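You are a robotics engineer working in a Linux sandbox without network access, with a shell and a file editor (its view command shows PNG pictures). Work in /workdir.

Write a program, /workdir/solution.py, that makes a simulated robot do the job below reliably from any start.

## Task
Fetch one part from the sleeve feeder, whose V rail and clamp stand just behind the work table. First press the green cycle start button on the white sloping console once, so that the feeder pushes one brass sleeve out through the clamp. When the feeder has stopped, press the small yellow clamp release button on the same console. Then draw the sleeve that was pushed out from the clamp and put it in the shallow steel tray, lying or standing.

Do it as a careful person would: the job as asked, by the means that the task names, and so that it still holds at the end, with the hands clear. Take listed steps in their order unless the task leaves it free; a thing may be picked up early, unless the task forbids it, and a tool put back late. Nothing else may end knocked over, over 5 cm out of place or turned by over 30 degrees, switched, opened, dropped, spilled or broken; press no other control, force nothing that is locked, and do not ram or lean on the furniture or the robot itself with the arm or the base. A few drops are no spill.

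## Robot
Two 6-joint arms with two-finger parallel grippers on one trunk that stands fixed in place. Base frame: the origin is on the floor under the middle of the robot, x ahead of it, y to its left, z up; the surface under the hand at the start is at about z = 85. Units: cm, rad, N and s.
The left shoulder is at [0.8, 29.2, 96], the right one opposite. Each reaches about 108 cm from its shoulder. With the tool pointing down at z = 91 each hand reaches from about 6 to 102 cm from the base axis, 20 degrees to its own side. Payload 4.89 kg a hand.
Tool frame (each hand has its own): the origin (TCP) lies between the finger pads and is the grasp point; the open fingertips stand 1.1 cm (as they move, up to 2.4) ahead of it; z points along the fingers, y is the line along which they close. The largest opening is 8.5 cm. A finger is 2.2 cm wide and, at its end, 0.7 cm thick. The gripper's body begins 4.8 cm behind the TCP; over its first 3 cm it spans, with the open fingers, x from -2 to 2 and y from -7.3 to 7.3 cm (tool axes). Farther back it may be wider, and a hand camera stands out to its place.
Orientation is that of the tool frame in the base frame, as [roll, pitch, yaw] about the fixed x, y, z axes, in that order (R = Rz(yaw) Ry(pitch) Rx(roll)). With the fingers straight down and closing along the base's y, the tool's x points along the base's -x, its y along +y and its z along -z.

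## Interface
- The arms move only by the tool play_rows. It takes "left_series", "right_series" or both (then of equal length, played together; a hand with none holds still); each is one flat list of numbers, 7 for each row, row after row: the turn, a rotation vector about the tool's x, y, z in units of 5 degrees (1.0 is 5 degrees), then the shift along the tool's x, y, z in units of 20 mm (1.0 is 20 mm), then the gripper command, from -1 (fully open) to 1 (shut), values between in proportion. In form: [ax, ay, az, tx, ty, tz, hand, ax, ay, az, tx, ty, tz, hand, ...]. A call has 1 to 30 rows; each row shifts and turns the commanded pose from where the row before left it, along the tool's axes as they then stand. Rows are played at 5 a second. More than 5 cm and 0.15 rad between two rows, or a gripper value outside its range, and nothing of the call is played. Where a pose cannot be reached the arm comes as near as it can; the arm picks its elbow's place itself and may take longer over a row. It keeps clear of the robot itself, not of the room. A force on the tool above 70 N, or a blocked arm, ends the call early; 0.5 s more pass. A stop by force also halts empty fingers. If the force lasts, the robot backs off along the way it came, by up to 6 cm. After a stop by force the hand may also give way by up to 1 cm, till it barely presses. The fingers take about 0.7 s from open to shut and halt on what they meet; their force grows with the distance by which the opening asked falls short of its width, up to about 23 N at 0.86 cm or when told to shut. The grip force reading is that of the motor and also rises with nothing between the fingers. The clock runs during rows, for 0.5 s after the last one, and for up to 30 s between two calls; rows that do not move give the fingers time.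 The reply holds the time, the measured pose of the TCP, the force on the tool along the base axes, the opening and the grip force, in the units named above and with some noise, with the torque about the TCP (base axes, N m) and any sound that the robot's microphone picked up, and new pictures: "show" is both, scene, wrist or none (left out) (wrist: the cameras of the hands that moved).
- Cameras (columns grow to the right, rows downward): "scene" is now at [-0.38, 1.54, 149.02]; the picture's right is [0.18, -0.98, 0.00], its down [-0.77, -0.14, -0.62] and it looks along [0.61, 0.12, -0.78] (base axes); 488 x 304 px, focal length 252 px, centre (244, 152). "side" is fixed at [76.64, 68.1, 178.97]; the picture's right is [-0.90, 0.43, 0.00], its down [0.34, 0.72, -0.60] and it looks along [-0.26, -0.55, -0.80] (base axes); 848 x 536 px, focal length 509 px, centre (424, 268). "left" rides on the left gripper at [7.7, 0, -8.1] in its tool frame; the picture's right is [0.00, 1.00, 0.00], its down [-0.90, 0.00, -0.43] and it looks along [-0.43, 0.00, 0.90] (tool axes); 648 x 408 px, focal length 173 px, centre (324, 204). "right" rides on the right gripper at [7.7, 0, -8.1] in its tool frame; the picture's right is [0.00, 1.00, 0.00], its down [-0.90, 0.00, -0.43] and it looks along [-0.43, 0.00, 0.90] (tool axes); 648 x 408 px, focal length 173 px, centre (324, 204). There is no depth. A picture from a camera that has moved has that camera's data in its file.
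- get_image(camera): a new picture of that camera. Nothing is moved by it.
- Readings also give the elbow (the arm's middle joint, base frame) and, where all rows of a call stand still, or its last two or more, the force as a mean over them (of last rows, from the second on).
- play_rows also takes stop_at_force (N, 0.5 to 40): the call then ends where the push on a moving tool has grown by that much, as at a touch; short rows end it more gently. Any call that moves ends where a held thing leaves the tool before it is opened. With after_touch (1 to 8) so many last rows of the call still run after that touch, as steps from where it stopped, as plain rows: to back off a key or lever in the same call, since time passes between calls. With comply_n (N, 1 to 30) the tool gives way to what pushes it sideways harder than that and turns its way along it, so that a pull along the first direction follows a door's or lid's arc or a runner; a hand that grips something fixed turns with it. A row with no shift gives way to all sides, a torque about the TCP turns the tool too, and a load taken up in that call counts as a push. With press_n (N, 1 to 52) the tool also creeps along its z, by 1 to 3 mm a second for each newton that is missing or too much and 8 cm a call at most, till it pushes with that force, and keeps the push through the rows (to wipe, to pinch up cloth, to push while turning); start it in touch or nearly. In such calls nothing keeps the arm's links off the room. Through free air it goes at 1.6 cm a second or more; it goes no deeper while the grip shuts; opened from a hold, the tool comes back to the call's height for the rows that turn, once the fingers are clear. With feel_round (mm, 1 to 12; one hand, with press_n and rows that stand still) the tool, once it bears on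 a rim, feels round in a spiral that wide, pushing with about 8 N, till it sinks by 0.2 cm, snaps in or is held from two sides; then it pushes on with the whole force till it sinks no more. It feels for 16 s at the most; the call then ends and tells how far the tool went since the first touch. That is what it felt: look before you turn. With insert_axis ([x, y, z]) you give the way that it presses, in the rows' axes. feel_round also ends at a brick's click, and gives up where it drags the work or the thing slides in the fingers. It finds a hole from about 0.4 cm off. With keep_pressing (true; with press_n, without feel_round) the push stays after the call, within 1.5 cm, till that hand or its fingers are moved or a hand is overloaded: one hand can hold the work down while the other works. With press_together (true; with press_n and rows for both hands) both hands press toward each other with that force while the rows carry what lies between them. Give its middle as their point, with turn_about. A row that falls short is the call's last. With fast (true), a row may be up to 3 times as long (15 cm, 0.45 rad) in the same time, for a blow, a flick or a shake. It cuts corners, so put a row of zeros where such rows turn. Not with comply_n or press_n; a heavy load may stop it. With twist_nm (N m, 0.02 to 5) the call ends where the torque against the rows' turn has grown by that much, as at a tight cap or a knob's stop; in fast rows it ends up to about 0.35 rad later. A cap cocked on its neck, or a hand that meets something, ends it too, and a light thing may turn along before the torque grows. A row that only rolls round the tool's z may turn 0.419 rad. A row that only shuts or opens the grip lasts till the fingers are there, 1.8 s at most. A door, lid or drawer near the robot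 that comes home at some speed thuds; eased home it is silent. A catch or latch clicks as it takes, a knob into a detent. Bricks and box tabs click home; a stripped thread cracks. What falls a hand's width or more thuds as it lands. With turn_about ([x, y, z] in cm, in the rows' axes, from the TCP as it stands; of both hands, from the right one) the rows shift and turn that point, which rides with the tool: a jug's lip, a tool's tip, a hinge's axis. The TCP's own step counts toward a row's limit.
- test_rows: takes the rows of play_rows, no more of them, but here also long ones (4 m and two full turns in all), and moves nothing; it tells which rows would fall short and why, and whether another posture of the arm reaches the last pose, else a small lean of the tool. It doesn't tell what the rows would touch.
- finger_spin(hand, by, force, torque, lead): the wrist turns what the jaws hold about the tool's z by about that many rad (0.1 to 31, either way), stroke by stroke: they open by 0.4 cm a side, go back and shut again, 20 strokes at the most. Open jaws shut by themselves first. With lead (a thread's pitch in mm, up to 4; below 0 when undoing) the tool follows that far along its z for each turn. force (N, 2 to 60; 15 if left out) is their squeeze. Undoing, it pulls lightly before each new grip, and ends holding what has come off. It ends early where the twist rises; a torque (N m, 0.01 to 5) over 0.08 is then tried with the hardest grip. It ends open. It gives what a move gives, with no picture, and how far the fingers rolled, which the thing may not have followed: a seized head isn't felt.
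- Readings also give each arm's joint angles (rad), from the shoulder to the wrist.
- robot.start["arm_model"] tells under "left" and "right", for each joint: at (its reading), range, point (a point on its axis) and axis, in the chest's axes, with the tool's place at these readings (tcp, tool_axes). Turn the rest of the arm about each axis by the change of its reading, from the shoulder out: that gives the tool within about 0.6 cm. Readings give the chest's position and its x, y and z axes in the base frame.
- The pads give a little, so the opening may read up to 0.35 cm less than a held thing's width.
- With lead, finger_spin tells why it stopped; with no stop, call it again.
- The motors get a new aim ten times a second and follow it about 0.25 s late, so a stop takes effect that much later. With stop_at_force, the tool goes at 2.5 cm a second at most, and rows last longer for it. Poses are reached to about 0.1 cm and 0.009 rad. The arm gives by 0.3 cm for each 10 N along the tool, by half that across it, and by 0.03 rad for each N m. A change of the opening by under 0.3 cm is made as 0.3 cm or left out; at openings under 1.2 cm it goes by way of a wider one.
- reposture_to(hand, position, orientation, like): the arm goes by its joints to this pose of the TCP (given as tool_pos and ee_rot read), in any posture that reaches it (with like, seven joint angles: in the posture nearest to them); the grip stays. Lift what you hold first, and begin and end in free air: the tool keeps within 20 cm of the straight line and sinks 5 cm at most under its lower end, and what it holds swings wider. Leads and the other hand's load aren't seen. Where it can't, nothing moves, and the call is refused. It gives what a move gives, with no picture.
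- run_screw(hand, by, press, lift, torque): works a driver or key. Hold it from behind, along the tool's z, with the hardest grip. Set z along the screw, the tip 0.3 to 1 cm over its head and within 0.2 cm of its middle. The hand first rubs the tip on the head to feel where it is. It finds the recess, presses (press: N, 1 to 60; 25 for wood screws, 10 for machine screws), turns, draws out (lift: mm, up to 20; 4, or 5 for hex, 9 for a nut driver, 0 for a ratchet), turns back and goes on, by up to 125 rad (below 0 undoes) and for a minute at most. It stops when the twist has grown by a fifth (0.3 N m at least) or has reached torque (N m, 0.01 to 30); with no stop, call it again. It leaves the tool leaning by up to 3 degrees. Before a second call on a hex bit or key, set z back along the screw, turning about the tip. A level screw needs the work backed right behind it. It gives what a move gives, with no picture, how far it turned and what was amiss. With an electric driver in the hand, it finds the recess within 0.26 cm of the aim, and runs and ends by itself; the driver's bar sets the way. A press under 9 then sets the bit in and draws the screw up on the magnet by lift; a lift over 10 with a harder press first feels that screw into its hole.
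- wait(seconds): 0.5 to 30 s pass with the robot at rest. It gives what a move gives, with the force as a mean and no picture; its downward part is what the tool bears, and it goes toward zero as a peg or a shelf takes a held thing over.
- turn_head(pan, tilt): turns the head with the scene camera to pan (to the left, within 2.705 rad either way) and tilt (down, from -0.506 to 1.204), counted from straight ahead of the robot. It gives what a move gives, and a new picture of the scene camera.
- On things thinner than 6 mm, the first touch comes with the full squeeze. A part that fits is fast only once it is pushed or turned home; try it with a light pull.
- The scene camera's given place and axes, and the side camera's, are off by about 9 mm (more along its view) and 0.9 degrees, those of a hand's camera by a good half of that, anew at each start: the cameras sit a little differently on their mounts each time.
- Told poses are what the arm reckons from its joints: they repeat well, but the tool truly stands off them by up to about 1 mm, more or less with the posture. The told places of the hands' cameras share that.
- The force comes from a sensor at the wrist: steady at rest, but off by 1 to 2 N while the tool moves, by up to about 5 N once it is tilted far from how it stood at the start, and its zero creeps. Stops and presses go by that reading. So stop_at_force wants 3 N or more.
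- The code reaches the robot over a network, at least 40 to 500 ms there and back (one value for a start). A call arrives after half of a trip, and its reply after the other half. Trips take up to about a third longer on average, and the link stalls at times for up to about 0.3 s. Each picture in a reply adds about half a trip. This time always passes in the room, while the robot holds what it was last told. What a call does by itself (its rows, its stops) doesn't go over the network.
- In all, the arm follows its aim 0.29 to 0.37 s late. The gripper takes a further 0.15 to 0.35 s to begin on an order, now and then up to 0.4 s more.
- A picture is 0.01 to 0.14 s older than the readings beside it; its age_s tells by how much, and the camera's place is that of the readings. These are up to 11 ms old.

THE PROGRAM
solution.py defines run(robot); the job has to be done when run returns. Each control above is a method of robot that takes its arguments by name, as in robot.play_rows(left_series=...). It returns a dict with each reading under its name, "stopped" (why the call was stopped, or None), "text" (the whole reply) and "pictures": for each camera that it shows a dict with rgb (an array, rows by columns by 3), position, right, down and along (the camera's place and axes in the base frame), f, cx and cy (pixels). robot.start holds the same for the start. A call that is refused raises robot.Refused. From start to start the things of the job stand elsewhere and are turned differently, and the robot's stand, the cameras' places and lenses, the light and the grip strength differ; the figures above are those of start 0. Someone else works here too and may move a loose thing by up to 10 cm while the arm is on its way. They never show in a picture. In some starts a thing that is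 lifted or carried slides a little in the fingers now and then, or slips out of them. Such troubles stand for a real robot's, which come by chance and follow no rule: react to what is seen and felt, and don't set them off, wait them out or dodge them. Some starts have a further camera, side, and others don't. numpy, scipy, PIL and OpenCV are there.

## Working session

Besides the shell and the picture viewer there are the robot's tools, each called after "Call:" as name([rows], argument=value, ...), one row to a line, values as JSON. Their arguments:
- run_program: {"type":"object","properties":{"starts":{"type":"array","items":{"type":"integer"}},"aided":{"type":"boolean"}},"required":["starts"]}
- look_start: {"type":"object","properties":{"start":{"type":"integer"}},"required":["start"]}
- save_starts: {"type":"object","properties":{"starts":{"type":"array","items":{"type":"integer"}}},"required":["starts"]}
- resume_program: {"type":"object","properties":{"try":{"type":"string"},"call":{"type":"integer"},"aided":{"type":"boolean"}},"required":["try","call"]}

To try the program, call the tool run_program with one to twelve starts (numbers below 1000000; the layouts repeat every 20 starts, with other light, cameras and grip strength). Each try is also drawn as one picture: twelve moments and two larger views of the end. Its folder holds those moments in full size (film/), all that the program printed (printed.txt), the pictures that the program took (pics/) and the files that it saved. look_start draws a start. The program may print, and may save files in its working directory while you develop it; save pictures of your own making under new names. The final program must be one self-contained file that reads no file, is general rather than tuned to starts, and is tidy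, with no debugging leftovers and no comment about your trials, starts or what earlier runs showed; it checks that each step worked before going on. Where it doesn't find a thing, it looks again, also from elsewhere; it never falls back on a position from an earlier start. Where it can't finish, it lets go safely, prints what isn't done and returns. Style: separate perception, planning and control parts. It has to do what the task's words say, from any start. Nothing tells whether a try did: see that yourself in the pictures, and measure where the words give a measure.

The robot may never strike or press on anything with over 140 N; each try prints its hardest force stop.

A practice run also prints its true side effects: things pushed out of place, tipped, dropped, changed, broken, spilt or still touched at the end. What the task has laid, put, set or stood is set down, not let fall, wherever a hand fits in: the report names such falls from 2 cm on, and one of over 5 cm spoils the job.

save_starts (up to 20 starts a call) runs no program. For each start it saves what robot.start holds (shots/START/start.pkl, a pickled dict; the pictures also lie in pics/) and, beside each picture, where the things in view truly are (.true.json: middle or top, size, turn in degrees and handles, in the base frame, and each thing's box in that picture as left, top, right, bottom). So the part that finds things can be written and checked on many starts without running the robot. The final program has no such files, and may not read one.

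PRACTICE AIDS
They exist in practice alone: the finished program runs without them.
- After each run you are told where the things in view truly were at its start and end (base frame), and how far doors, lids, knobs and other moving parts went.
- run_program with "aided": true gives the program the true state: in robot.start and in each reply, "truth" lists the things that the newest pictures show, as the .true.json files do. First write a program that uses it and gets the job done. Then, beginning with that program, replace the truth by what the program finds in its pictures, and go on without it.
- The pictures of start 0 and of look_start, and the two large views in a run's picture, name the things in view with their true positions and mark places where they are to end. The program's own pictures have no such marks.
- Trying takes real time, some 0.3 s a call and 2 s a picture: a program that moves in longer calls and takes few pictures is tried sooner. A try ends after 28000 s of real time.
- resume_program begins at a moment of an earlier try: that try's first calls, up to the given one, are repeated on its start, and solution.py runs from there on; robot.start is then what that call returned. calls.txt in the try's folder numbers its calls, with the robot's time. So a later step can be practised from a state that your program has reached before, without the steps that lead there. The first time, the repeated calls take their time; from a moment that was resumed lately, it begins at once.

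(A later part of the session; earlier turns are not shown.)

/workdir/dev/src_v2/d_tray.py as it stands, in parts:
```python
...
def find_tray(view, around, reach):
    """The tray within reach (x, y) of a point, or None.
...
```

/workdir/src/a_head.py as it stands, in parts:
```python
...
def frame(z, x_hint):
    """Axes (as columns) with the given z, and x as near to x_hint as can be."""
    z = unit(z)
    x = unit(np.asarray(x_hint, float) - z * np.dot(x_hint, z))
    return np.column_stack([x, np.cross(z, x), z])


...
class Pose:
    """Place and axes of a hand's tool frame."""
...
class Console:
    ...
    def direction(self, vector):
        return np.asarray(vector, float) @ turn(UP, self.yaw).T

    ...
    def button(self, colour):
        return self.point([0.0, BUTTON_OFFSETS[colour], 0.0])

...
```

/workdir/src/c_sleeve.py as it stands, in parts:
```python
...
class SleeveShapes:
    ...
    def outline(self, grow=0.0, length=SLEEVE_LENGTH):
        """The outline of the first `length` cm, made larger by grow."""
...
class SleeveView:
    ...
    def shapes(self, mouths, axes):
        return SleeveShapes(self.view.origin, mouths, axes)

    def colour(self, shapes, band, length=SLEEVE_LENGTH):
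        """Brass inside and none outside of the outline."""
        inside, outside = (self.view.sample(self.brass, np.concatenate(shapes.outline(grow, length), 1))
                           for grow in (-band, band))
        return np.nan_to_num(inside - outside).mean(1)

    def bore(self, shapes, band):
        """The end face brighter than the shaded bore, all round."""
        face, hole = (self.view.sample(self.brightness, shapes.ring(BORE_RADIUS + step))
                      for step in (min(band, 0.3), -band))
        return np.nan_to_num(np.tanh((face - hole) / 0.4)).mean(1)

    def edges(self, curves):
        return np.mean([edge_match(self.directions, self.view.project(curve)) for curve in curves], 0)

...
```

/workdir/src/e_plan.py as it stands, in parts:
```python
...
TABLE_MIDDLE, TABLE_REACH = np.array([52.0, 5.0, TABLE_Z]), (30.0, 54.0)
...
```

```bash
cd /workdir && sed -n 1,560p solution.py
```

```text
"""Fetch one brass sleeve from the sleeve feeder and set it down in the steel tray.

Lengths are in cm, angles in rad and forces in N; positions are in the base frame.
The file has four parts: geometry, perception, planning and control; run() is at the end.
"""
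from dataclasses import dataclass
from itertools import product

import cv2
import numpy as np
from scipy import ndimage
from scipy.optimize import least_squares
from scipy.spatial.transform import Rotation

UP = np.array([0.0, 0.0, 1.0])
TABLE_Z = 85.0

# The console. Its axes: ahead (away from the operator), left, up; origin in the green button.
BUTTON_OFFSETS = {"green": 0.0, "yellow": -15.2, "blue": -22.8}  # along its left axis
BUTTON_RADIUS = 1.1
CONSOLE_SLOPE = np.radians(32.7)
DISPLAY_OFFSET = np.array([3.8, -3.0, 2.9])
OUTLET_OFFSET = np.array([11.0, 25.0, 9.0])  # where the search for the feeder's outlet begins

# The sleeve and the tray.
SLEEVE_RADIUS, BORE_RADIUS, SLEEVE_LENGTH = 2.65, 2.0, 6.7
TRAY_HALF = np.array([10.6, 9.35])
TRAY_RIM_Z, TRAY_FLOOR_Z = TABLE_Z + 2.2, TABLE_Z + 0.4

# The hand.
CAMERA_IN_TOOL = np.array([7.7, 0.0, -8.1])
HAND_CORNERS = np.array([[0.0, 7.3, -4.8], [0.0, -7.3, -4.8], [-7.0, 0.0, -9.0]])
FULL_OPENING = 8.5


class Unfinished(Exception):
    """A step of the job could not be done."""


class Slipped(Exception):
    """The sleeve has left the fingers."""


# ======================================================================================
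# Geometry
# ======================================================================================

def unit(vector):
    vector = np.asarray(vector, float)
    return vector / np.linalg.norm(vector, axis=-1, keepdims=True)


def turn(axis, angle):
    """Rotation matrix for a turn about an axis."""
    return Rotation.from_rotvec(unit(axis) * angle).as_matrix()


def frame(z, x_hint):
    """Axes (as columns) with the given z, and x as near to x_hint as can be."""
    z = unit(z)
    x = unit(np.asarray(x_hint, float) - z * np.dot(x_hint, z))
    return np.column_stack([x, np.cross(z, x), z])


def heading(angle):
    """Level unit vector at this angle from the base's x."""
    return np.stack([np.cos(angle), np.sin(angle), np.zeros_like(angle)], -1)


def at_height(point, height):
    return np.array([point[0], point[1], height])


def grid(*ranges):
    """All points of a regular grid, given (half extent, step) for each axis."""
    ticks = [np.arange(-half, half + step / 2, step) for half, step in ranges]
    return np.stack(np.meshgrid(*ticks, indexing="ij"), -1).reshape(-1, len(ticks))


@dataclass
class Pose:
    """Place and axes of a hand's tool frame."""
    position: np.ndarray
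    axes: np.ndarray

    def point(self, offset):
        return self.position + offset @ self.axes.T

    def shifted(self, offset):
        return Pose(self.position + offset, self.axes)

    def advanced(self, distance):
        return self.shifted(self.axes[:, 2] * distance)


@dataclass
class Console:
    """The console's pose: the middle of the green button, and the way the operator faces."""
    origin: np.ndarray
    yaw: float

    def direction(self, vector):
        return np.asarray(vector, float) @ turn(UP, self.yaw).T

    def point(self, offset):
        return self.origin + self.direction(offset)

    def button(self, colour):
        return self.point([0.0, BUTTON_OFFSETS[colour], 0.0])

    @property
    def push(self):
        """The way in which its buttons are pressed."""
        return self.direction([np.sin(CONSOLE_SLOPE), 0.0, -np.cos(CONSOLE_SLOPE)])

    def off_limits(self, point):
        """Whether a point lies over its housing, or beyond the table where the feeder stands."""
        ahead, left, _ = (point - self.origin) @ turn(UP, self.yaw)
        return bool(ahead > (-7.5 if -36.0 < left < 4.0 else 4.0))

    def on_face(self, left, uphill, depth=0.9):
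        """Points of the sloping face, counted from the foot of the green button."""
        slope = self.direction([np.cos(CONSOLE_SLOPE), 0.0, np.sin(CONSOLE_SLOPE)])
        return (self.origin + depth * self.push + np.multiply.outer(uphill, slope)
                + np.multiply.outer(left, self.direction([0.0, 1.0, 0.0])))


@dataclass
class Sleeve:
    """A sleeve: the middle of its near end face, and its axis from there to the far end."""
    mouth: np.ndarray
    axis: np.ndarray

    @property
    def centre(self):
        return self.mouth + self.axis * SLEEVE_LENGTH / 2

    @property
    def standing(self):
        return abs(self.axis[2]) > 0.7

    def seen_from(self, pose):
        return Sleeve((self.mouth - pose.position) @ pose.axes, self.axis @ pose.axes)


@dataclass
class Tray:
    """The tray: the middle of its floor, and the direction of its long side."""
    centre: np.ndarray
    yaw: float

    def margin(self, point):
        """How far a point lies inside the walls, seen from above."""
        local = (np.asarray(point) - self.centre) @ turn(UP, self.yaw)
        return float(np.min(TRAY_HALF - np.abs(local[:2])))



# ======================================================================================
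# Perception
# ======================================================================================

class View:
    """A picture with its camera. mount is a measured correction (shift, turn) in its own axes."""

    def __init__(self, picture, mount=np.zeros(6)):
        self.picture = picture
        told = np.column_stack([picture["right"], picture["down"], picture["along"]])
        self.origin = np.asarray(picture["position"], float) + told @ mount[:3]
        self.axes = told @ Rotation.from_rotvec(mount[3:]).as_matrix()
        self.focal = picture["f"]
        self.middle = np.array([picture["cx"], picture["cy"]]) - 0.5

    @property
    def rgb(self):
        return np.asarray(self.picture["rgb"], np.float32) / 255

    def project(self, points):
        local = (np.asarray(points) - self.origin) @ self.axes
        return self.middle + self.focal * local[..., :2] / np.maximum(local[..., 2:], 1e-3)

    def ray(self, pixel):
        return unit(self.axes @ np.append((pixel - self.middle) / self.focal, 1.0))

    def sample(self, image, points):
        """An image's values where the points show; NaN outside of it."""
        return sample(image, self.project(points))


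def sample(image, pixels):
    """An image's values at fractional pixels (column, row); NaN outside of it."""
    if image.ndim == 3:
        return np.stack([sample(image[..., c], pixels) for c in range(image.shape[2])], -1)
    return ndimage.map_coordinates(image, [pixels[..., 1], pixels[..., 0]], order=1, cval=np.nan)


def blurred(image, sigma):
    return cv2.GaussianBlur(image, (0, 0), sigma)


def brightness(rgb):
    """Log brightness, so that differences don't depend on the exposure."""
    return np.log(blurred(rgb, 0.5).mean(-1) + 0.04)


def edge_directions(rgb, spread):
    """Map of the edges' doubled normal directions, as vectors up to 1 long for a clear edge."""
    shade = np.log(blurred(rgb, 0.8) + 0.05)
    right, down = (cv2.Sobel(shade, cv2.CV_32F, *order) / 8 for order in ((1, 0), (0, 1)))
    cosine, sine, energy = (blurred(part.mean(-1), spread) for part in
                            (right ** 2 - down ** 2, 2 * right * down, right ** 2 + down ** 2))
    return np.stack([cosine, sine], -1) / (energy[..., None] + 0.03 ** 2)


def edge_match(directions, pixels):
    """How well curves (..., point, 2) run along the edges of a picture, from -1 to 1."""
    right, down = np.moveaxis(unit(np.gradient(pixels, axis=-2) + 1e-9), -1, 0)
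    normals = np.stack([down ** 2 - right ** 2, -2 * right * down], -1)
    return np.nan_to_num(np.sum(sample(directions, pixels) * normals, -1)).mean(-1)


def batches(trials):
    return np.array_split(trials, len(trials) // 5000 + 1)


def search(rate, centre, stages):
    """Coarse-to-fine grid search for the best rate(trials, band); a stage is (band, ranges).

    Returns the best trial and its rating.
    """
    for band, ranges in stages:
        trials = centre + grid(*ranges)
        ratings = np.concatenate([rate(part, band) for part in batches(trials)])
        centre = trials[np.argmax(ratings)]
    return centre, float(ratings.max())


# ---- The console ---------------------------------------------------------------------

def button_colours(rgb):
    """For each button colour, a map of how strongly it shows against the white around it."""
    rgb = blurred(rgb, 0.7)
    white = blurred(cv2.morphologyEx(blurred(rgb, 1.5), cv2.MORPH_CLOSE, np.ones((35, 35))), 4)
    balanced = rgb / (white + 0.02)
    red, green, blue = np.moveaxis(balanced / (balanced.max(-1, keepdims=True) + 0.15), -1, 0)
    return {"green": np.minimum(green - red, 2 * (green - blue)),
            "yellow": np.minimum(red - blue, 1.5 * (green - blue)),
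            "blue": np.minimum(blue - red, 2.5 * (blue - green))}


def spots(strength):
    """Round spots in a colour map, each as (middle pixel, area in pixels)."""
    labels, _ = ndimage.label(strength > 0.12)
    found = []
    for index, box in enumerate(ndimage.find_objects(labels), 1):
        rows, columns = (slice(max(part.start - 2, 0), part.stop + 2) for part in box)
        own = labels[rows, columns] == index
        cut = any(part.start == 0 or part.stop == size for part, size in zip(box, labels.shape))
        if cut or not 10 <= own.sum() <= 2500:
            continue
        level = np.percentile(strength[rows, columns][own], 75)
        weight = np.clip(2.5 * strength[rows, columns] / level - 0.75, 0, 1)
        weight *= ndimage.binary_dilation(own, iterations=2)
        row, column = ndimage.center_of_mass(weight)
        found.append((np.array([column + columns.start, row + rows.start]), weight.sum()))
    return found


def find_buttons(view):
    """The green, yellow and blue buttons as a level row of the right spacing and size.

    Returns their pixels and the console's pose as this one view gives it, or None.
    """
    maps = button_colours(view.rgb)
    candidates = [[(pixel, area, view.ray(pixel)) for pixel, area in spots(maps[colour])]
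                  for colour in BUTTON_OFFSETS]
    share = BUTTON_OFFSETS["yellow"] / BUTTON_OFFSETS["blue"]
    best, least = None, 12.0
    for trio in product(*candidates):
        pixels, areas, rays = (np.array(part) for part in zip(*trio))
        if abs(np.dot(np.cross(rays[0], rays[2]), rays[1])) > 0.02:
            continue
        outer = np.column_stack([(1 - share) * rays[0], share * rays[2]])
        first, last = np.linalg.lstsq(outer, rays[1], rcond=None)[0]
        if min(first, last) <= 0:
            continue
        row = first * rays[0] - last * rays[2]
        ranges = np.array([first, 1.0, last]) * -BUTTON_OFFSETS["blue"] / np.linalg.norm(row)
        console = Console(view.origin + ranges[0] * rays[0], np.arctan2(-row[0], row[1]))
        facing = rays @ console.push
        if facing.min() < 0.2 or not TABLE_Z < console.origin[2] < TABLE_Z + 30:
            continue
        pixels_per_area = facing * (view.focal / ranges) ** 2 / (rays @ view.axes[:, 2]) ** 3
        misfit = (np.sum((np.log(areas / pixels_per_area / np.pi / BUTTON_RADIUS ** 2) / 0.4) ** 2)
                  + (np.linalg.norm(outer @ [first, last] - rays[1]) / 0.005) ** 2
                  + (unit(row)[2] / 0.06) ** 2)
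        if misfit < least:
            best, least = (pixels, console), misfit
    return best


def fit_console(sightings, guess):
    """Fit the console's pose and the hand camera's mount to (picture, button pixels) pairs.

    Returns the console, the mount and the residual in pixels.
    """
    mount_spread = np.array([0.4, 0.4, 0.6, 0.01, 0.01, 0.01])

    def residuals(values):
        console, mount = Console(values[:3], values[3]), values[4:]
        buttons = [console.button(colour) for colour in BUTTON_OFFSETS]
        misses = [View(picture, mount).project(buttons) - pixels for picture, pixels in sightings]
        return np.concatenate([np.ravel(misses), 0.5 * mount / mount_spread])

    fit = least_squares(residuals, np.r_[guess.origin, guess.yaw, np.zeros(6)], loss="soft_l1",
                        x_scale=np.r_[1, 1, 1, 0.03, mount_spread])
    return Console(fit.x[:3], fit.x[3]), fit.x[4:], float(np.sqrt(np.mean(fit.fun[:-6] ** 2)))


def status_word(view, console):
    """The first word on the console's display (READY or RUN), as a flattened patch."""
    uphill, left = np.meshgrid(np.arange(9.6, 7.7, -0.05), np.arange(2.4, -4.0, -0.05), indexing="ij")
    patch = np.nan_to_num(view.sample(view.rgb[..., 1], console.on_face(left, uphill)))
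    return (patch - ndimage.gaussian_filter1d(patch, 10, axis=1)).astype(np.float32)


def word_likeness(first, second):
    return float(cv2.matchTemplate(first, second[4:-4, 4:-4], cv2.TM_CCOEFF_NORMED).max())


# ---- The sleeve ----------------------------------------------------------------------

def brass(rgb):
    """Map of pale brass, from 0 to 1, with the glints filled in; stronger oranges don't count."""
    rgb = blurred(rgb, 0.8)
    lit = rgb[(rgb.max(-1) < 0.92) & (rgb.min(-1) > 0.18)]
    cast = np.median(lit / lit.mean(-1, keepdims=True), 0) if len(lit) else 1.0
    red, green, blue = np.moveaxis(rgb / cast, -1, 0)
    tint = np.minimum(red - blue, 2.5 * (green - blue)) - 2 * np.maximum(green - red, 0)
    tint /= red + green + blue + 0.15
    disc = cv2.getStructuringElement(cv2.MORPH_ELLIPSE, (9, 9))
    orange = cv2.dilate(cv2.morphologyEx(tint, cv2.MORPH_OPEN, disc), np.ones((5, 5)))
    filled = cv2.morphologyEx(np.clip(tint / 0.07, 0, 1), cv2.MORPH_CLOSE, disc)
    return filled * np.clip((0.135 - orange) / 0.03, 0, 1)


class SleeveShapes:
    """Curves (trial, point, 3) on sleeves, given as arrays of mouths and axes, as an eye sees them."""

    def __init__(self, eye, mouths, axes):
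        self.mouths, self.axes = (part[:, None] for part in np.broadcast_arrays(mouths, axes))
        self.along = np.sum((eye - self.mouths) * self.axes, -1, keepdims=True)
        aside = eye - self.mouths - self.along * self.axes
        distance = np.linalg.norm(aside, axis=-1, keepdims=True) + 1e-6
        self.toward, self.across = aside / distance, np.cross(self.axes, aside / distance)
        self.grazing = np.arccos(np.minimum(SLEEVE_RADIUS / distance, 1.0))

    def points(self, angles, radius, depth):
        """Angles count round the axis from the side that faces the eye, depth from the mouth."""
        spokes = np.cos(angles) * self.toward + np.sin(angles) * self.across
        return self.mouths + radius * spokes + depth * self.axes

    def streak(self, share, radius, length=SLEEVE_LENGTH):
        """A line along the mantle; share is 0 in its middle and 1 or -1 on its outline."""
        return self.points(share * self.grazing, radius, np.linspace(0.2, 0.9, 4)[:, None] * length)

    def arc(self, face_seen, radius, depth):
        """The part of an end's rim that belongs to the outline."""
        steps = np.linspace(-1, 1, 9)[:, None]
        angles = np.where(face_seen, np.pi + steps * (np.pi - self.grazing), steps * self.grazing)
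        return self.points(angles, radius, depth)

    def outline(self, grow=0.0, length=SLEEVE_LENGTH):
        """The outline of the first `length` cm, made larger by grow."""
        radius = SLEEVE_RADIUS + grow
        curves = [self.arc(self.along < 0, radius, -grow),
                  self.streak(1, radius, length), self.streak(-1, radius, length)]
        if length == SLEEVE_LENGTH:
            curves.append(self.arc(self.along > length, radius, length + grow))
        return curves

    def ring(self, radius):
        return self.points(np.linspace(0, 2 * np.pi, 16, endpoint=False)[:, None], radius, 0.0)


class SleeveView:
    """Rates how well sleeves match one view; band is how far to both sides of an edge it samples."""

    def __init__(self, view):
        self.view = view
        self.brass, self.brightness = brass(view.rgb), brightness(view.rgb)
        self.directions = edge_directions(view.rgb, 1.2)

    def shapes(self, mouths, axes):
        return SleeveShapes(self.view.origin, mouths, axes)

    def colour(self, shapes, band, length=SLEEVE_LENGTH):
        """Brass inside and none outside of the outline."""
        inside, outside = (self.view.sample(self.brass, np.concatenate(shapes.outline(grow, length), 1))
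                           for grow in (-band, band))
        return np.nan_to_num(inside - outside).mean(1)

    def bore(self, shapes, band):
        """The end face brighter than the shaded bore, all round."""
        face, hole = (self.view.sample(self.brightness, shapes.ring(BORE_RADIUS + step))
                      for step in (min(band, 0.3), -band))
        return np.nan_to_num(np.tanh((face - hole) / 0.4)).mean(1)

    def edges(self, curves):
        return np.mean([edge_match(self.directions, self.view.project(curve)) for curve in curves], 0)

    def offered(self, mouths, axes, band):
        shapes = self.shapes(mouths, axes)
        return self.colour(shapes, band, length=3.0) + 0.5 * self.bore(shapes, band)

    def lying(self, mouths, axes, band):
        shapes = self.shapes(mouths, axes)
        streaks = [shapes.streak(share, SLEEVE_RADIUS) for share in (-0.4, -0.2, 0.0, 0.2, 0.4)]
        return 0.4 * (self.colour(shapes, band) + self.edges(shapes.outline())) + 0.2 * self.edges(streaks)

    def standing(self, mouths, axes, band):
        shapes = self.shapes(mouths, axes)
        return 0.3 * (self.colour(shapes, band) + self.edges(shapes.outline())) + 0.4 * self.bore(shapes, band)


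def find_offered_sleeve(views, guess, reach):
    """The sleeve that stands out of the clamp, within reach cm of the guess; or None."""
    sights = [SleeveView(view) for view in views]

    def rate(mouths, band):
        return np.mean([sight.offered(mouths, guess.axis, band) for sight in sights], 0)

    mouth, rating = search(rate, guess.mouth, [(0.8, [(reach, 0.6)] * 3), (0.4, [(1.2, 0.2)] * 3),
                                               (0.25, [(0.3, 0.05)] * 3)])
    return Sleeve(mouth, guess.axis) if rating > 0.78 else None


def find_resting_sleeve(views, around, reach):
    """A sleeve that lies, or else one that stands, within reach cm of a place on the table; or None."""
    sights = [SleeveView(view) for view in views]

    def lying(values):
        axes = heading(values[..., 3])
        return values[..., :3] + SLEEVE_RADIUS * UP - axes * SLEEVE_LENGTH / 2, axes

    def standing(values):
        return values[..., :3] + SLEEVE_LENGTH * UP, -UP

    for posture, match, turns, enough in ((lying, SleeveView.lying, np.pi / 2, 0.35),
                                          (standing, SleeveView.standing, 0.0, 0.48)):
        def rate(values, band):
            return np.mean([match(sight, *posture(values), band) for sight in sights], 0)

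        values, rating = search(rate, np.r_[around[:2], TABLE_Z + 0.9, 0], [
            (0.7, [(reach, 0.6), (reach, 0.6), (0.7, 1.4), (turns, 0.26)]),
            (0.35, [(0.6, 0.15), (0.6, 0.15), (0.9, 0.3), (turns / 8, 0.05)])])
        if rating > enough:
            return Sleeve(*posture(values))
    return None

def find_held_sleeve(view, hand, guess):
    """The sleeve between the fingers, in the tool's axes, from its end face; or None.

    It can only slide and swing in the plane of the pads.
    """
    directions = {band: edge_directions(view.rgb, band) for band in (1.5, 0.7)}
    angles = np.linspace(0, 2 * np.pi, 32, endpoint=False)[:, None]

    def in_tool(values):
        depth, offset, swing = np.moveaxis(values[..., None], -2, 0)
        axis = np.cos(swing) * [-1, 0, 0] + np.sin(swing) * [0, 0, 1]
        across = np.sin(swing) * [1, 0, 0] + np.cos(swing) * [0, 0, 1]
        return offset * across - depth * axis, axis, across

    def rate(values, band):
        mouths, _, across = (part[:, None] for part in in_tool(values))
        circle = np.cos(angles) * across + np.sin(angles) * [0, 1, 0]
        rings = (hand.point(mouths + radius * circle) for radius in (BORE_RADIUS, SLEEVE_RADIUS - 0.05))
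        return np.mean([edge_match(directions[band], view.project(ring)) for ring in rings], 0)

    values, rating = search(rate, np.array([-np.dot(guess.mouth, guess.axis), -0.4, 0.7]), [
        (1.5, [(1.2, 0.2), (1.6, 0.2), (1.0, 0.08)]), (0.7, [(0.3, 0.06), (0.3, 0.06), (0.2, 0.025)])])
    return Sleeve(*in_tool(values)[:2]) if rating > 0.45 else None


def find_new_brass(befores, afters, near):
    """Places on the table with brass that earlier views from the same poses lack, likeliest first."""
    points = (grid((40, 0.5), (70, 0.5), (0, 1)) + [60, 10, TABLE_Z + SLEEVE_RADIUS]).reshape(161, -1, 3)
    gain = 0.0
    for before, after in zip(befores, afters):
        added = np.maximum(brass(after.rgb) - ndimage.maximum_filter(brass(before.rgb), 5), 0)
        gain = gain + ndimage.gaussian_filter(np.nan_to_num(after.sample(added, points)), 4)
    peaks = (gain == ndimage.maximum_filter(gain, 17)) & (gain > 0.15)
    likelihood = gain[peaks] - 0.004 * np.linalg.norm((points[peaks] - near)[:, :2], axis=1)
    return list(points[peaks][np.argsort(-likelihood)] - SLEEVE_RADIUS * UP)


# ---- The tray ------------------------------------------------------------------------

def tray_outline(values, grow=0.0):
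    """Points along the rims of trays given as (x, y, yaw), as an array (..., side, point, 3)."""
    run = np.linspace(-0.8, 0.8, 7)
    local = np.concatenate([np.column_stack(side) for side in (
        (run * 0 + 1, run), (-run, run * 0 + 1), (run * 0 - 1, -run), (run, run * 0 - 1))])
    long, short = (local * (TRAY_HALF + grow)).reshape(4, -1, 2).transpose(2, 0, 1)
    x, y, yaw = np.moveaxis(values[..., None, None], -3, 0)
    return np.stack(np.broadcast_arrays(x + long * np.cos(yaw) - short * np.sin(yaw),
                                        y + long * np.sin(yaw) + short * np.cos(yaw), TRAY_RIM_Z), -1)


def find_tray(view, around, reach):
    """The tray within reach (x, y) of a point, or None.

    It is a rectangle of the right size, lighter than the table, whose far sides show a bright
    rim over a darker inner wall; a flat plate has no such rim.
    """
    directions, shade = edge_directions(view.rgb, 1.5), brightness(view.rgb)

    def sides(values):
        return np.sort(edge_match(directions, view.project(tray_outline(values))))

    def rate(values, band):
        floor, wall, rim, table = (view.sample(shade, tray_outline(values, grow))
                                   for grow in (-2.5, -band, 0.0, band))
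        step, ridge = (np.sort(np.nan_to_num(np.tanh((np.minimum(rim, floor) - dark) / 0.1)).mean(-1))
                       for dark in (table, np.maximum(wall, table)))
        return (sides(values)[:, :2] + step[:, :2] + 2 * ridge[:, 2:]).mean(-1) / 4

    trials = around * [1, 1, 0] + grid((reach[0], 1.2), (reach[1], 1.2), (np.pi / 2, np.pi / 24))
    rough = np.concatenate([sides(part)[:, :3].mean(-1) for part in batches(trials)])
    stages = [(0.8, [(1.8, 0.3), (1.8, 0.3), (0.1, 0.02)]), (0.7, [(0.3, 0.1), (0.3, 0.1), (0.02, 0.01)])]
    found = []
    for _ in range(4):
        best = trials[np.argmax(rough)]
        rough[np.linalg.norm(trials[:, :2] - best[:2], axis=1) < 3] = -1
        found += [search(rate, best + [0, 0, quarter], stages) for quarter in (0, np.pi / 2)]
    (x, y, yaw), rating = max(found, key=lambda each: each[1])
    return Tray(np.array([x, y, TRAY_FLOOR_Z]), yaw) if rating > 0.55 else None


# ======================================================================================
# Planning
# ======================================================================================

DOWN = frame(-UP, [-1, 0, 0])
RIGHT_REST = Pose(np.array([42.0, -42.0, 130.0]), DOWN)
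RIGHT_LOOKOUTS = [Pose(np.array(place), DOWN) for place in ([40.0, -25.0, 135.0], [55.0, -32.0, 132.0])]
OVERVIEW_Z = 126.0
LEFT_OVERVIEWS = [Pose(np.array([50.0, 15.0, OVERVIEW_Z]), DOWN),
                  Pose(np.array([66.0, 18.0, OVERVIEW_Z]), frame([0.2, 0, -1], [-1, 0, 0]))]
CONSOLE_LOOKOUTS = [Pose(np.array(place), frame(toward, [-1, 0, 0])) for place, toward in (
    ([60.0, 12.0, 126.0], [0.75, -0.2, -0.63]), ([64.0, 0.0, 124.0], [0.7, -0.1, -0.7]),
    ([60.0, 30.0, 126.0], [0.75, 0.0, -0.63]), ([56.0, -12.0, 128.0], [0.7, -0.3, -0.65]),
    ([70.0, 15.0, 128.0], [0.55, -0.2, -0.8]))]
TABLE_MIDDLE, TABLE_REACH = np.array([52.0, 5.0, TABLE_Z]), (30.0, 54.0)
LEFT_SHOULDER = np.array([6.0, 42.0, 96.0])  # on the axis about which the left arm swings

# The sleeve can only be taken by its end. With the hand leaning this far, the lower finger
# bears it, so that it doesn't swing down between the pads.
GRASP_LEAN, CARRY_LEAN = np.radians([60, 80])
```

```bash
cd /workdir && sed -n 560,1090p solution.py
```

```text
GRASP_LEAN, CARRY_LEAN = np.radians([60, 80])
CARRY_Z = TABLE_Z + 23
END_GRIP = Sleeve(np.array([1.1, 0.0, -0.5]), np.array([-1.0, 0.0, 0.0]))  # in the tool's axes


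def looking_at(console, target, direction, distance, roll=0.0):
    """Hand pose that shows a point (in the console's axes) in the part clear of the fingers."""
    axes = turn(UP, console.yaw) @ frame(direction, [-1, 0, -0.3]) @ turn(UP, np.radians(roll))
    return Pose(console.point(target) - axes @ (distance * unit([-0.17, 0, 0.985]) + CAMERA_IN_TOOL), axes)


def survey_poses(console):
    """Views of the button row from several sides and rolls, to tell its place from camera error."""
    return [looking_at(console, [0, -11, 0], *view) for view in (
        ([0.62, -0.1, -0.74], 27, -80), ([0.72, -0.1, -0.68], 21, -20),
        ([0.5, -0.3, -0.8], 21, 25), ([0.62, -0.25, -0.74], 27, 85))]


def display_pose(console):
    """Shows both the display and the feeder's outlet."""
    return looking_at(console, DISPLAY_OFFSET, [0.6, -0.1, -0.8], 19)


def button_pose(console, colour):
    """The tool on the top of a button, pointing the way it is pressed."""
    return Pose(console.button(colour) - 0.4 * console.push, frame(console.push, console.direction([-1, 0, 0])))


def leaning(bearing, lean):
    """Tool axes with a level x, and the fingers swung up from straight down toward a bearing."""
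    return frame(heading(bearing) * np.sin(lean) - UP * np.cos(lean), heading(bearing - np.pi / 2))


def end_grasp(sleeve):
    """Takes the sleeve in the clamp by its free end."""
    axes = leaning(np.arctan2(-sleeve.axis[0], sleeve.axis[1]), GRASP_LEAN)
    return Pose(sleeve.mouth - axes @ END_GRIP.mouth, axes)


def outlet_view(sleeve, back, ahead, up=0.0):
    """The grasp pose drawn back, and moved out ahead of the sleeve's mouth."""
    return end_grasp(sleeve).advanced(-back).shifted(up * UP - ahead * sleeve.axis)


def backing_off(drawn):
    """From in front of the clamp back over the table, turning the lower finger under the load."""
    axes = drawn.axes @ turn([1, 0, 0], CARRY_LEAN - GRASP_LEAN)
    ahead = unit(axes[:, 2] * [1, 1, 0])
    return [Pose(at_height(drawn.position - back * ahead, CARRY_Z), axes) for back in (5, 15)]


def outward(place):
    """The level way from the left arm's swing axis to a place."""
    return (place - LEFT_SHOULDER) * [1, 1, 0]


def reaching_out(direction, lean):
    """Tool axes that lean from straight down toward a level direction, with the camera behind."""
    return frame(unit(direction) * np.sin(lean) - UP * np.cos(lean), -direction)


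def overhead_views(place):
    """Two views down on a place, from its left and from its right."""
    axes = reaching_out(outward(place), np.clip((np.linalg.norm(outward(place)) - 45) / 100, 0, 0.45))
    return [Pose(place + axes @ [-5, side, -24], axes) for side in (11, -11)]


def top_grasps(sleeve, console):
    """Ways to take a loose sleeve from above, as (pose, width between the pads), the best first."""
    if sleeve.standing:
        holds = [(heading(angle), 1.5, 2 * SLEEVE_RADIUS) for angle in np.radians([90, 45, 135, 0])]
    else:
        holds = [(sleeve.axis, 1.3, SLEEVE_LENGTH), (np.cross(sleeve.axis, UP), 0.3, 2 * SLEEVE_RADIUS)]
    grasps = []
    for lean, (closing, height, width) in product((0.0, 0.35), holds):
        across = np.cross(closing, UP)
        axes = reaching_out(across * np.copysign(1, across @ outward(sleeve.centre)), lean)
        grasps.append((Pose(sleeve.centre + height * UP, axes), width))
    return sorted(grasps, key=lambda grasp: sum(map(console.off_limits, grasp[0].point(HAND_CORNERS))))


def over(held, spot, axes, gap):
    """Hand pose at which the held sleeve clears a spot on a level surface by gap cm."""
    rise = abs(np.dot(axes[2], held.axis))
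    height = SLEEVE_RADIUS * np.sqrt(max(1 - rise ** 2, 0)) + SLEEVE_LENGTH / 2 * rise
    return Pose(spot + (height + gap) * UP - axes @ held.centre, axes)


# A route is a list of poses. The first shows the tray; its floor is met between the last two.

def end_grip_routes(held, tray):
    """Routes for a sleeve held by its end; the first keep the wrist away from the trunk.

    The hand rights itself only at the last, and makes up for a swing of the sleeve in the pads.
    """
    swing = np.degrees(np.arctan2(held.axis[2], -held.axis[0]))
    if swing < 55:
        pitch, stages = -min(swing, 25), ((72, 13), (52, 6), (45, 2.6), (22, 2))
    else:
        pitch, stages = min(90 - swing, 30), ((60, 14), (0, 10))
    levelled = turn([0, 1, 0], np.radians(pitch))
    way = outward(tray.centre)
    for bearing in np.arctan2(way[1], way[0]) - np.radians([110, 125, 95, 80, 140, 60, 30]):
        lookout = Pose(at_height(tray.centre - 16 * heading(bearing), CARRY_Z), leaning(bearing, CARRY_LEAN))
        yield [lookout, *(over(held, tray.centre, leaning(bearing, np.radians(lean)) @ levelled, gap)
                          for lean, gap in (*stages, (0, 1.5), (0, -1.5)))]


def top_grip_routes(held, tray, axes):
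    """Routes for a sleeve picked up from above, which may only turn about the vertical."""
    for angle in np.radians([0, -35, 35, -70, 70, -105, 105]):
        poses = [over(held, tray.centre, turn(UP, angle) @ axes, gap) for gap in (17, 10, 6, 4, -1.5)]
        yield [poses[0].shifted(-5 * poses[0].axes[:, 0] * [1, 1, 0]), *poses[1:]]


# ======================================================================================
# Control
# ======================================================================================

class Body:
    """The robot with its newest readings."""

    def __init__(self, robot):
        self.robot, self.readings = robot, robot.start

    def call(self, name, **arguments):
        self.readings = getattr(self.robot, name)(**arguments)
        return self.readings

    def wait(self, seconds):
        self.call("wait", seconds=seconds)

    def head_view(self, target):
        """Turn the head to a point and take a picture."""
        way = target - self.robot.start["pictures"]["scene"]["position"]
        reply = self.call("turn_head", pan=float(np.arctan2(way[1], way[0])),
                          tilt=float(min(np.arctan2(-way[2], np.hypot(*way[:2])), 1.2)))
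        return View(reply["pictures"]["scene"])


class Hand:
    """One arm with its gripper and camera."""

    ROWS_PER_CALL = 30

    def __init__(self, body, side):
        self.body, self.side = body, side
        self.mount = np.zeros(6)
        self.command = -1.0
        self.held_width = None

    @property
    def pose(self):
        readings = self.body.readings
        return Pose(np.array(readings[f"{self.side}_tool_pos"], float),
                    Rotation.from_euler("xyz", readings[f"{self.side}_ee_rot"]).as_matrix())

    @property
    def width(self):
        return self.body.readings[f"{self.side}_width"]

    def view(self):
        return View(self.body.robot.get_image(camera=self.side)["pictures"][self.side], self.mount)

    def view_from(self, pose):
        self.travel(pose)
        return self.view()

    def rows(self, poses, step, swing=0.13):
        """Rows for straight moves through the poses, of step cm and swing rad at the most."""
        rows = []
        for start, end in zip([self.pose, *poses], poses):
            shift = end.position - start.position
            rotation = Rotation.from_matrix(start.axes.T @ end.axes).as_rotvec()
            count = int(max(np.linalg.norm(shift) / step, np.linalg.norm(rotation) / swing)) + 1
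            for index in range(count):
                axes = start.axes @ Rotation.from_rotvec(rotation * index / count).as_matrix()
                rows.append([*np.degrees(rotation) / count / 5, *shift @ axes / count / 2, self.command])
        return rows

    def series(self, rows):
        return {f"{self.side}_series": [float(value) for row in rows for value in row]}

    def can_follow(self, *poses):
        reply = self.body.robot.test_rows(**self.series(self.rows(poses, step=12.0, swing=0.4)))
        return "every row is in reach" in reply["text"]

    def play(self, rows, **options):
        """Play rows; tells whether they ran to their end."""
        for first in range(0, len(rows), self.ROWS_PER_CALL):
            part = rows[first:first + self.ROWS_PER_CALL]
            stopped = self.body.call("play_rows", **self.series(part), **options)["stopped"]
            if self.held_width and stopped:
                self.body.wait(0.5)
            if self.held_width and self.width < self.held_width - 1.0:
                self.held_width = None
                raise Slipped
            if stopped:
                return False
        return True

    def travel(self, *poses, step=4.0):
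        """Move through free air."""
        if not self.play(self.rows(poses, step)):
            raise Unfinished(f"the {self.side} arm was stopped on its way")
        if np.linalg.norm(self.pose.position - poses[-1].position) > 2.0:
            raise Unfinished(f"the {self.side} arm did not get where it had to go")

    def feel(self, *poses, force, step=0.5):
        """Move slowly; tells whether a resistance of this force ended the move."""
        return not self.play(self.rows(poses, step), stop_at_force=force)

    def poke(self, end, force):
        """Push toward a pose up to this force and come straight back; tells whether it clicked."""
        back = [[0, 0, 0, 0, 0, -0.75, self.command]] * 3
        self.play(self.rows([end], step=0.3) + back, stop_at_force=force, after_touch=len(back))
        return any("heard" in line and "click" in line for line in self.body.readings["text"].splitlines())

    def set_opening(self, width):
        self.command, self.held_width = 1 - 2 * width / FULL_OPENING, None
        self.play([[0] * 6 + [self.command]] * 2)

    def grasp(self, width):
        """Shut the fingers; tells whether they hold something of this width."""
        self.set_opening(0.0)
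        if abs(self.width - width) < 0.4:
            self.held_width = self.width
        return self.held_width is not None

    def rise(self, height):
        """Go straight up to this height, if the hand is below it."""
        if self.pose.position[2] < height:
            self.travel(Pose(at_height(self.pose.position, height), self.pose.axes), step=3.0)


class Job:
    """The steps of the job, each with its check."""

    ATTEMPTS = 5

    def __init__(self, robot):
        self.body = Body(robot)
        self.left, self.right = Hand(self.body, "left"), Hand(self.body, "right")
        self.to_do = ["press cycle start", "press clamp release", "draw the sleeve", "put it in the tray"]
        self.console = self.tray = self.empty_table = None

    def do(self):
        self.look_over_table()
        self.locate_console()
        outlet = self.run_feeder()
        sleeve = self.locate_offered_sleeve(outlet)
        self.release_clamp()
        self.deliver(sleeve)

    def done(self, step):
        if step in self.to_do:
            self.to_do.remove(step)

    # ---- Looking ---------------------------------------------------------------------

    def table_views(self):
        """The table from both hands, always from the same poses."""
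        self.right.travel(RIGHT_REST)
        return [*(self.left.view_from(pose) for pose in LEFT_OVERVIEWS), self.right.view()]

    def look_over_table(self):
        self.empty_table = self.table_views()
        self.locate_tray(self.empty_table[0])

    def locate_tray(self, first_view):
        """Find the tray in a view or else from elsewhere; tells whether it is where it last was."""
        last = self.tray

        def views():
            yield first_view
            yield self.right.view()
            yield self.body.head_view(last.centre if last else TABLE_MIDDLE)
            for pose in RIGHT_LOOKOUTS:
                yield self.right.view_from(pose)

        for view in views():
            tray = last and find_tray(view, last.centre, (12, 12)) or find_tray(view, TABLE_MIDDLE, TABLE_REACH)
            if tray:
                self.tray = tray
                return last is not None and np.linalg.norm(tray.centre - last.centre) < 4
        raise Unfinished("the tray was not found")

    def locate_console(self):
        """Sight the buttons twice from afar, then measure them and the camera's mount from close by."""
        sighted = []
        for pose in CONSOLE_LOOKOUTS:
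            found = find_buttons(self.left.view_from(pose))
            if not found:
                continue
            rough = found[1]
            if any(np.linalg.norm(rough.origin - other.origin) < 4 for other in sighted):
                if self.survey_console(rough):
                    return
                self.left.rise(OVERVIEW_Z)
            sighted.append(rough)
        raise Unfinished("the console's buttons were not found")

    def survey_console(self, rough):
        sightings = []
        for pose in [self.left.pose, *survey_poses(rough)]:
            if self.left.can_follow(pose):
                view = self.left.view_from(pose)
                found = find_buttons(view)
                if found and np.linalg.norm(found[1].origin - rough.origin) < 5:
                    sightings.append((view.picture, found[0]))
        if len(sightings) < 4:
            return False
        console, mount, residual = fit_console(sightings, rough)
        if residual < 1.0:
            self.console, self.left.mount = console, mount
        return residual < 1.0

    def expected_sleeve(self):
        return Sleeve(self.console.point(OUTLET_OFFSET), self.console.direction([0, 1, 0]))

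    def locate_offered_sleeve(self, first_view):
        """Find the pushed-out sleeve from afar, then measure it on the way in."""
        expected = self.expected_sleeve()
        for reach, offsets in ((6, (20, 8, 2)), (9, (20, 14, 10)), (12, (26, 5, 8))):
            views = [first_view, self.left.view_from(outlet_view(expected, *offsets))]
            rough = find_offered_sleeve(views, expected, reach)
            if rough:
                views += [self.left.view_from(outlet_view(rough, *near)) for near in ((10, 6), (7, 0))]
                sleeve = find_offered_sleeve(views, rough, 1.2)
                if sleeve:
                    return sleeve
        raise Unfinished("no sleeve was seen standing out of the clamp")

    # ---- The console -----------------------------------------------------------------

    def press(self, hand, colour, force):
        """One short press with shut fingers; tells whether the button clicked."""
        top = button_pose(self.console, colour)
        hand.set_opening(0.0)
        if not hand.can_follow(top.advanced(-12), top):
            raise Unfinished(f"the {colour} button is out of reach")
        hand.travel(top.advanced(-12), top.advanced(-5))
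        return hand.poke(top.advanced(-0.8), force)

    def run_feeder(self):
        """Start one cycle and wait for its end. Returns a view of the outlet at rest."""
        watch = display_pose(self.console)
        ready = status_word(self.left.view_from(watch), self.console)
        for force in (13, 18):
            clicked = self.press(self.left, "green", force)
            self.left.travel(watch)
            ran = self.await_ready(ready)
            self.left.set_opening(FULL_OPENING)
            view = self.left.view()
            if clicked or ran or find_offered_sleeve([view], self.expected_sleeve(), 3):
                self.done("press cycle start")
                return view
        raise Unfinished("the feeder did not start")

    def await_ready(self, ready):
        """Wait till the display has shown READY for a while; tells whether it showed a run."""
        ran, calm = False, 0
        for _ in range(30):
            idle = word_likeness(ready, status_word(self.left.view(), self.console)) > 0.7
            ran, calm = ran or not idle, calm + 1 if idle else 0
            if calm >= (2 if ran else 5):
                return ran
            self.body.wait(2.0)
        raise Unfinished("the feeder did not stop")

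    def release_clamp(self):
        clicked = any(self.press(self.right, "yellow", force) for force in (13, 18))
        self.right.travel(self.right.pose.advanced(-9), RIGHT_REST)
        self.right.set_opening(FULL_OPENING)
        if not clicked:
            raise Unfinished("the clamp release button did not click")
        self.done("press clamp release")

    # ---- The sleeve ------------------------------------------------------------------

    def deliver(self, sleeve):
        """Bring the sleeve from the clamp to the tray, and pick it up again if it gets away."""
        for attempt in range(self.ATTEMPTS):
            placed = False
            try:
                if attempt == 0:
                    self.draw(sleeve)
                    placed = self.carry(END_GRIP, by_end=True)
                else:
                    held = self.pick_up(sleeve)
                    placed = held is not None and self.carry(held, by_end=False)
            except Slipped:
                print("The sleeve slipped out of the fingers; looking for it.")
            sleeve = self.locate_loose_sleeve(placed)
            if self.tray.margin(sleeve.centre) > 2.0 and (placed or attempt == self.ATTEMPTS - 1):
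                self.done("put it in the tray")
                return
        raise Unfinished("the sleeve did not end in the tray")

    def draw(self, sleeve):
        """Take the sleeve by its end, draw it straight out of the clamp and bring it over the table."""
        for _ in range(3):
            grasp = end_grasp(sleeve)
            drawn = grasp.shifted(-6.0 * sleeve.axis)
            self.left.travel(grasp.advanced(-7))
            gripped = not self.left.feel(grasp, force=6, step=1.0) and self.left.grasp(2 * SLEEVE_RADIUS)
            if gripped and self.pull(grasp, drawn):
                self.done("draw the sleeve")
                self.left.travel(*backing_off(drawn), step=2.0)
                return
            self.left.set_opening(FULL_OPENING)
            self.left.travel(self.left.pose.advanced(-10), step=2.0)
            sleeve = self.locate_offered_sleeve(self.left.view_from(display_pose(self.console)))
            if gripped:
                self.release_clamp()
        raise Unfinished("the sleeve could not be drawn from the clamp")

    def pull(self, grasp, drawn):
        """Tells whether the sleeve came free; one that resists is put back, not forced."""
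        try:
            if not self.left.feel(drawn, force=15):
                return True
            self.left.feel(grasp, force=25)
        except Slipped:
            pass
        return False

    def carry(self, held, by_end):
        """Bring the held sleeve near the tray, look at both once more, and set it down."""
        for _ in range(4):
            self.left.travel(self.route(held, by_end)[0], step=3.0)
            view = self.left.view()
            if by_end:
                held = find_held_sleeve(view, self.left.pose, END_GRIP) or held
            if self.locate_tray(view) and self.set_down(self.route(held, by_end)):
                return True
        raise Unfinished("the sleeve could not be set down in the tray")

    def route(self, held, by_end):
        """The first route into the tray that the arm can follow."""
        axes = self.left.pose.axes
        for route in end_grip_routes(held, self.tray) if by_end else top_grip_routes(held, self.tray, axes):
            if self.left.can_follow(*route):
                return route
        raise Unfinished("the tray is out of reach")

    def set_down(self, route):
        """Go down a route, feel for the tray's floor and let go there.

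        Backs out with the sleeve and returns False if the floor isn't where it should be.
        """
        self.left.travel(*route[:3], step=2.5)
        too_early = self.left.feel(*route[3:-1], force=10)
        if not too_early and self.left.feel(route[-1], force=7, step=0.25):
            self.left.set_opening(min(self.left.width + 2.0, FULL_OPENING))
            return True
        self.left.travel(route[2], route[1], step=2.0)
        return False

    def locate_loose_sleeve(self, placed):
        """Find the sleeve in the tray, or wherever brass has turned up on the table."""
        last_place = self.left.pose.position
        self.left.rise(CARRY_Z)
        self.left.set_opening(FULL_OPENING)
        if placed:
            sleeve = self.inspect(self.tray.centre, reach=9)
            if sleeve and self.tray.margin(sleeve.centre) > 0:
                return sleeve
        for _ in range(2):
            self.body.wait(3.0)
            views = self.table_views()
            self.locate_tray(views[0])
            places = find_new_brass(self.empty_table, views, last_place)
            for place in [place for place in places if not self.console.off_limits(place)][:3]:
                sleeve = self.inspect(place, reach=3.6)
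                if sleeve:
                    return sleeve
        raise Unfinished("the sleeve got away and was not found again")

    def inspect(self, place, reach):
        """Look closely for a sleeve at rest near a place."""
        views = [self.left.view_from(pose) for pose in overhead_views(place) if self.left.can_follow(pose)]
        if len(views) < 2:
            return None
        if self.tray.margin(place) > -5:
            self.tray = find_tray(views[-1], self.tray.centre, (12, 12)) or self.tray
        return find_resting_sleeve(views, place, reach)

    def pick_up(self, sleeve):
        """Grasp a loose sleeve from above and lift it. Returns it in the tool's axes, or None."""
        grasps = [(pose, width) for pose, width in top_grasps(sleeve, self.console)
                  if self.left.can_follow(pose.advanced(-17), pose)]
        if not grasps:
            raise Unfinished("the sleeve lies out of reach")
        for pose, width in grasps:
            blocked = self.left.feel(pose.advanced(-17), force=12) or self.left.feel(pose, force=5)
            if not blocked and self.left.grasp(width):
                self.left.travel(pose.advanced(-17), step=2.0)
                return sleeve.seen_from(pose)
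            self.left.set_opening(FULL_OPENING)
            self.left.travel(self.left.pose.advanced(self.left.pose.position[2] - CARRY_Z), step=2.0)
            if not blocked:
                break
        return None

    def let_go(self):
        """Lower what the hand still holds till it rests, let go of it, and take both hands clear."""
        hand = self.left
        if hand.held_width:
            high = Pose(at_height(hand.pose.position, CARRY_Z), hand.pose.axes)
            try:
                hand.play(hand.rows([high, Pose(at_height(self.tray.centre, TABLE_Z + 16), DOWN)], step=3.0))
                hand.feel(Pose(at_height(hand.pose.position, TABLE_Z + 2), hand.pose.axes), force=7)
            except Slipped:
                pass
            hand.set_opening(FULL_OPENING)
        for hand in (self.left, self.right):
            hand.play(hand.rows([hand.pose.advanced(-10)], step=2.0))


def run(robot):
    job = Job(robot)
    try:
        job.do()
        print("Done: the sleeve is in the tray.")
    except (Unfinished, robot.Refused) as trouble:
        print(f"Stopped, because {trouble}. Not done: {', '.join(job.to_do)}.")
        job.let_go()
```

```bash
cd /workdir && cat dev/build.py dev/x_drop.py dev/trace.py dev/summ.py; ls runs | tail -20
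```

```text
import glob,sys
s=''.join(open(f).read() for f in sorted(glob.glob('/workdir/src/[a-z]_*.py')))
for extra in sys.argv[1:]: s+='\n'+open(extra).read()
open('/workdir/solution.py','w').write(s); compile(s,'solution.py','exec')
# development: deliberate drops, with the truth logged
import pickle as _pk2, random as _rnd
_LOG=[]
_view=Hand.view
def _v(self):
    r=self.body.robot.get_image(camera=self.side); v=View(r['pictures'][self.side],self.mount); v.truth=r.get('truth'); return v
Hand.view=_v
def _pack(v): return dict(picture=v.picture,origin=v.origin,axes=v.axes,truth=getattr(v,'truth',None))
def _tr(v): return [(t['centre'],t['yaw'],t['tilt']) for t in (v.truth or []) if t['name']=='brass sleeve']
_frs=find_resting_sleeve
def find_resting_sleeve(views,place,reach):
    r=_frs(views,place,reach); _LOG.append(('rest',[_pack(v) for v in views],place,reach,r and (r.mouth,r.axis)))
    _log("    centre",r and r.centre,"TRUE",_tr(views[0])[:1]); _pk2.dump(_LOG,open('log.pkl','wb')); return r
_fnb=find_new_brass
def find_new_brass(b,a,near):
    r=_fnb(b,a,near); _LOG.append(('new',[_pack(v) for v in b],[_pack(v) for v in a],near,r))
    _log('    TRUE',_tr(a[0]) or _tr(a[1])); _pk2.dump(_LOG,open('log.pkl','wb')); return r
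_carry=Job.carry; _N=[0]
def _c3(self,held,by_end):
    if _N[0]<DROPS:
        _N[0]+=1
        rng=np.random.default_rng(int(abs(self.left.mount[0])*1e6)+_N[0])
        start=self.console.point([-2,19,0]); goal=self.tray.centre+[12,4,0]
        f=rng.uniform(0,1); p=np.r_[(start*(1-f)+goal*f)[:2]+rng.normal(0,3,2),CARRY_Z if by_end else 104]
        tgt=Pose(p,turn(UP,-f*1.0)@self.left.pose.axes if by_end else reaching_out(outward(p),0.3)@turn(UP,rng.uniform(-1,1)))
        self.left.play(self.left.rows([tgt],3.0)); _log('DROP at',self.left.pose.position)
        self.left.set_opening(FULL_OPENING)
        if by_end: self.left.play(self.left.rows([self.left.pose.advanced(-5)],3.0))
        raise Slipped
    return _carry(self,held,by_end)
Job.carry=_c3
DROPS=2
_rc=Job.release_clamp
def _rc2(self):
    _rc(self); a=self.left.mount[1]*1e4; self.tray=Tray(self.tray.centre+10*heading(np.float64(a)),self.tray.yaw); _log('FALSE TRAY',self.tray)
Job.release_clamp=_rc2
# development tracing only
import sys as _sys, pickle as _pk
np.set_printoptions(precision=2,suppress=True,linewidth=200)
_OUT=open('out.txt','w')
def _log(*a): print(*a,file=_OUT,flush=True)
_search=search
def search(rate,centre,stages):
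    r=_search(rate,centre,stages); _R.append(r[1]); return r
_R=[]; _PICS=[]
def _wrap(name):
    f=globals()[name]
    def g(*a,**k):
        del _R[:]; r=f(*a,**k)
        _log('   ',name,str(r).replace('array','').replace('\n','')[:260] if name!='find_buttons' else r and r[1],'rating %.2f'%max(_R) if _R else '')
        return r
    globals()[name]=g
for _n in('find_buttons','fit_console','word_likeness','find_offered_sleeve','find_resting_sleeve','find_held_sleeve','find_new_brass','find_tray'): _wrap(_n)
_call=Body.call
def _c(self,name,**k):
    r=_call(self,name,**k); h='right' if 'right_series' in k else 'left'
    _log('%.1f'%r['clock'],_sys._getframe(2).f_code.co_name,name,h,r[h+'_tool_pos'],'F',r[h+'_contact_force'],'w',r[h+'_width'],r[h+'_grasp_force'],r['stopped'] or '',[l for l in r['text'].split('\n') if 'heard' in l] or '')
    return r
Body.call=_c
_cf=Hand.can_follow
def _c2(self,*p):
    r=_cf(self,*p)
    if not r: _log('    cannot follow',p[-1].position,self.body.robot.test_rows(**self.series(self.rows(p,12.0,0.4)))['text'][:300])
    return r
Hand.can_follow=_c2
import sys,glob,re
for d in sorted(sum([glob.glob(a) for a in sys.argv[1:]],[])):
    L=open(d+'/out.txt').read().split('\n'); o=[]
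    g=lambda key:[l for l in L if key in l]
    rt=lambda key:' '.join(('-' if 'None' in l else '')+l.split('rating')[-1].strip() for l in g(key))
    o.append('word '+' '.join('%.2f'%float(l.split()[1]) for l in g('word_like')))
    o.append('res '+' '.join(l.split(',')[-1].strip()[:4] for l in g('fit_console')))
    o.append('off '+rt('find_offered')); o.append('tray '+rt('find_tray'))
    o.append('held '+' '.join(re.findall(r'([-\d.]+)\s*\]\)\) r',l)[0] if 'None' not in l else '-' for l in g('find_held'))+'/'+rt('find_held')); o.append('rest '+rt('find_resting'))
    o.append('clicks %d'%len(g('click'))); o.append('stops '+' '.join(re.findall(r'([\d.]+)\] F',l)[0] for l in g('stopped')))
    gr=[l for l in L if re.search(r'w 5\.\d+ ',l)]; o.append('grip '+(gr[0].split(' w ')[1].split()[1] if gr else '-'))
    o+= ['CANNOT']*len(g('cannot'))+[l.split('[')[-1] for l in g('heard') if 'click' not in l]
    print(d.split('/')[-1],' | '.join(o))
008_start47
008_start50
008_start53
009_start42
010_start50
011_start42
012_start50
013_start53
014_start20
014_start31
014_start42
015_start20
015_start27
015_start31
015_start43
015_start45
016_start20
016_start42
016_start50
016_start53
```

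```bash
cd /workdir && python - <<'E'
import re
def sub(f,a,b):
    s=open(f).read(); assert s.count(a)==1,(f,a); open(f,'w').write(s.replace(a,b))
sub('src/c_sleeve.py',"""        return 0.3 * (self.colour(shapes, band) + self.edges(shapes.outline())) + 0.4 * self.bore(shapes, band)
""","""        outline = self.colour(shapes, band) + self.edges(shapes.outline())
        return 0.3 * outline + 0.4 * self.bore(shapes, band)
""")
sub('src/e_plan.py',"""    return Pose(console.button(colour) - 0.4 * console.push, frame(console.push, console.direction([-1, 0, 0])))
""","""    axes = frame(console.push, console.direction([-1, 0, 0]))
    return Pose(console.button(colour) - 0.4 * console.push, axes)
""")
sub('src/f_control.py',"""            tray = last and find_tray(view, last.centre, (12, 12)) or find_tray(view, TABLE_MIDDLE, TABLE_REACH)
""","""            nearby = find_tray(view, last.centre, (12, 12)) if last else None
            tray = nearby or find_tray(view, TABLE_MIDDLE, TABLE_REACH)
""")
sub('src/c_sleeve.py',"""    return None

def find_held_sleeve""","""    return None


def find_held_sleeve""")
E
tail -5 src/a_head.py | cat -A | cut -c1-60; head -3 src/b_console.py | cat -A | cut -c1-60
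python dev/build.py dev/trace.py dev/x_drop.py; awk 'length > 110 {print FILENAME": "FNR": "$0}' src/*.py
```

```text
    def margin(self, point):$
        """How far a point lies inside the walls, seen from 
        local = (np.asarray(point) - self.centre) @ turn(UP,
        return float(np.min(TRAY_HALF - np.abs(local[:2])))$
$
$
$
# ==========================================================
```

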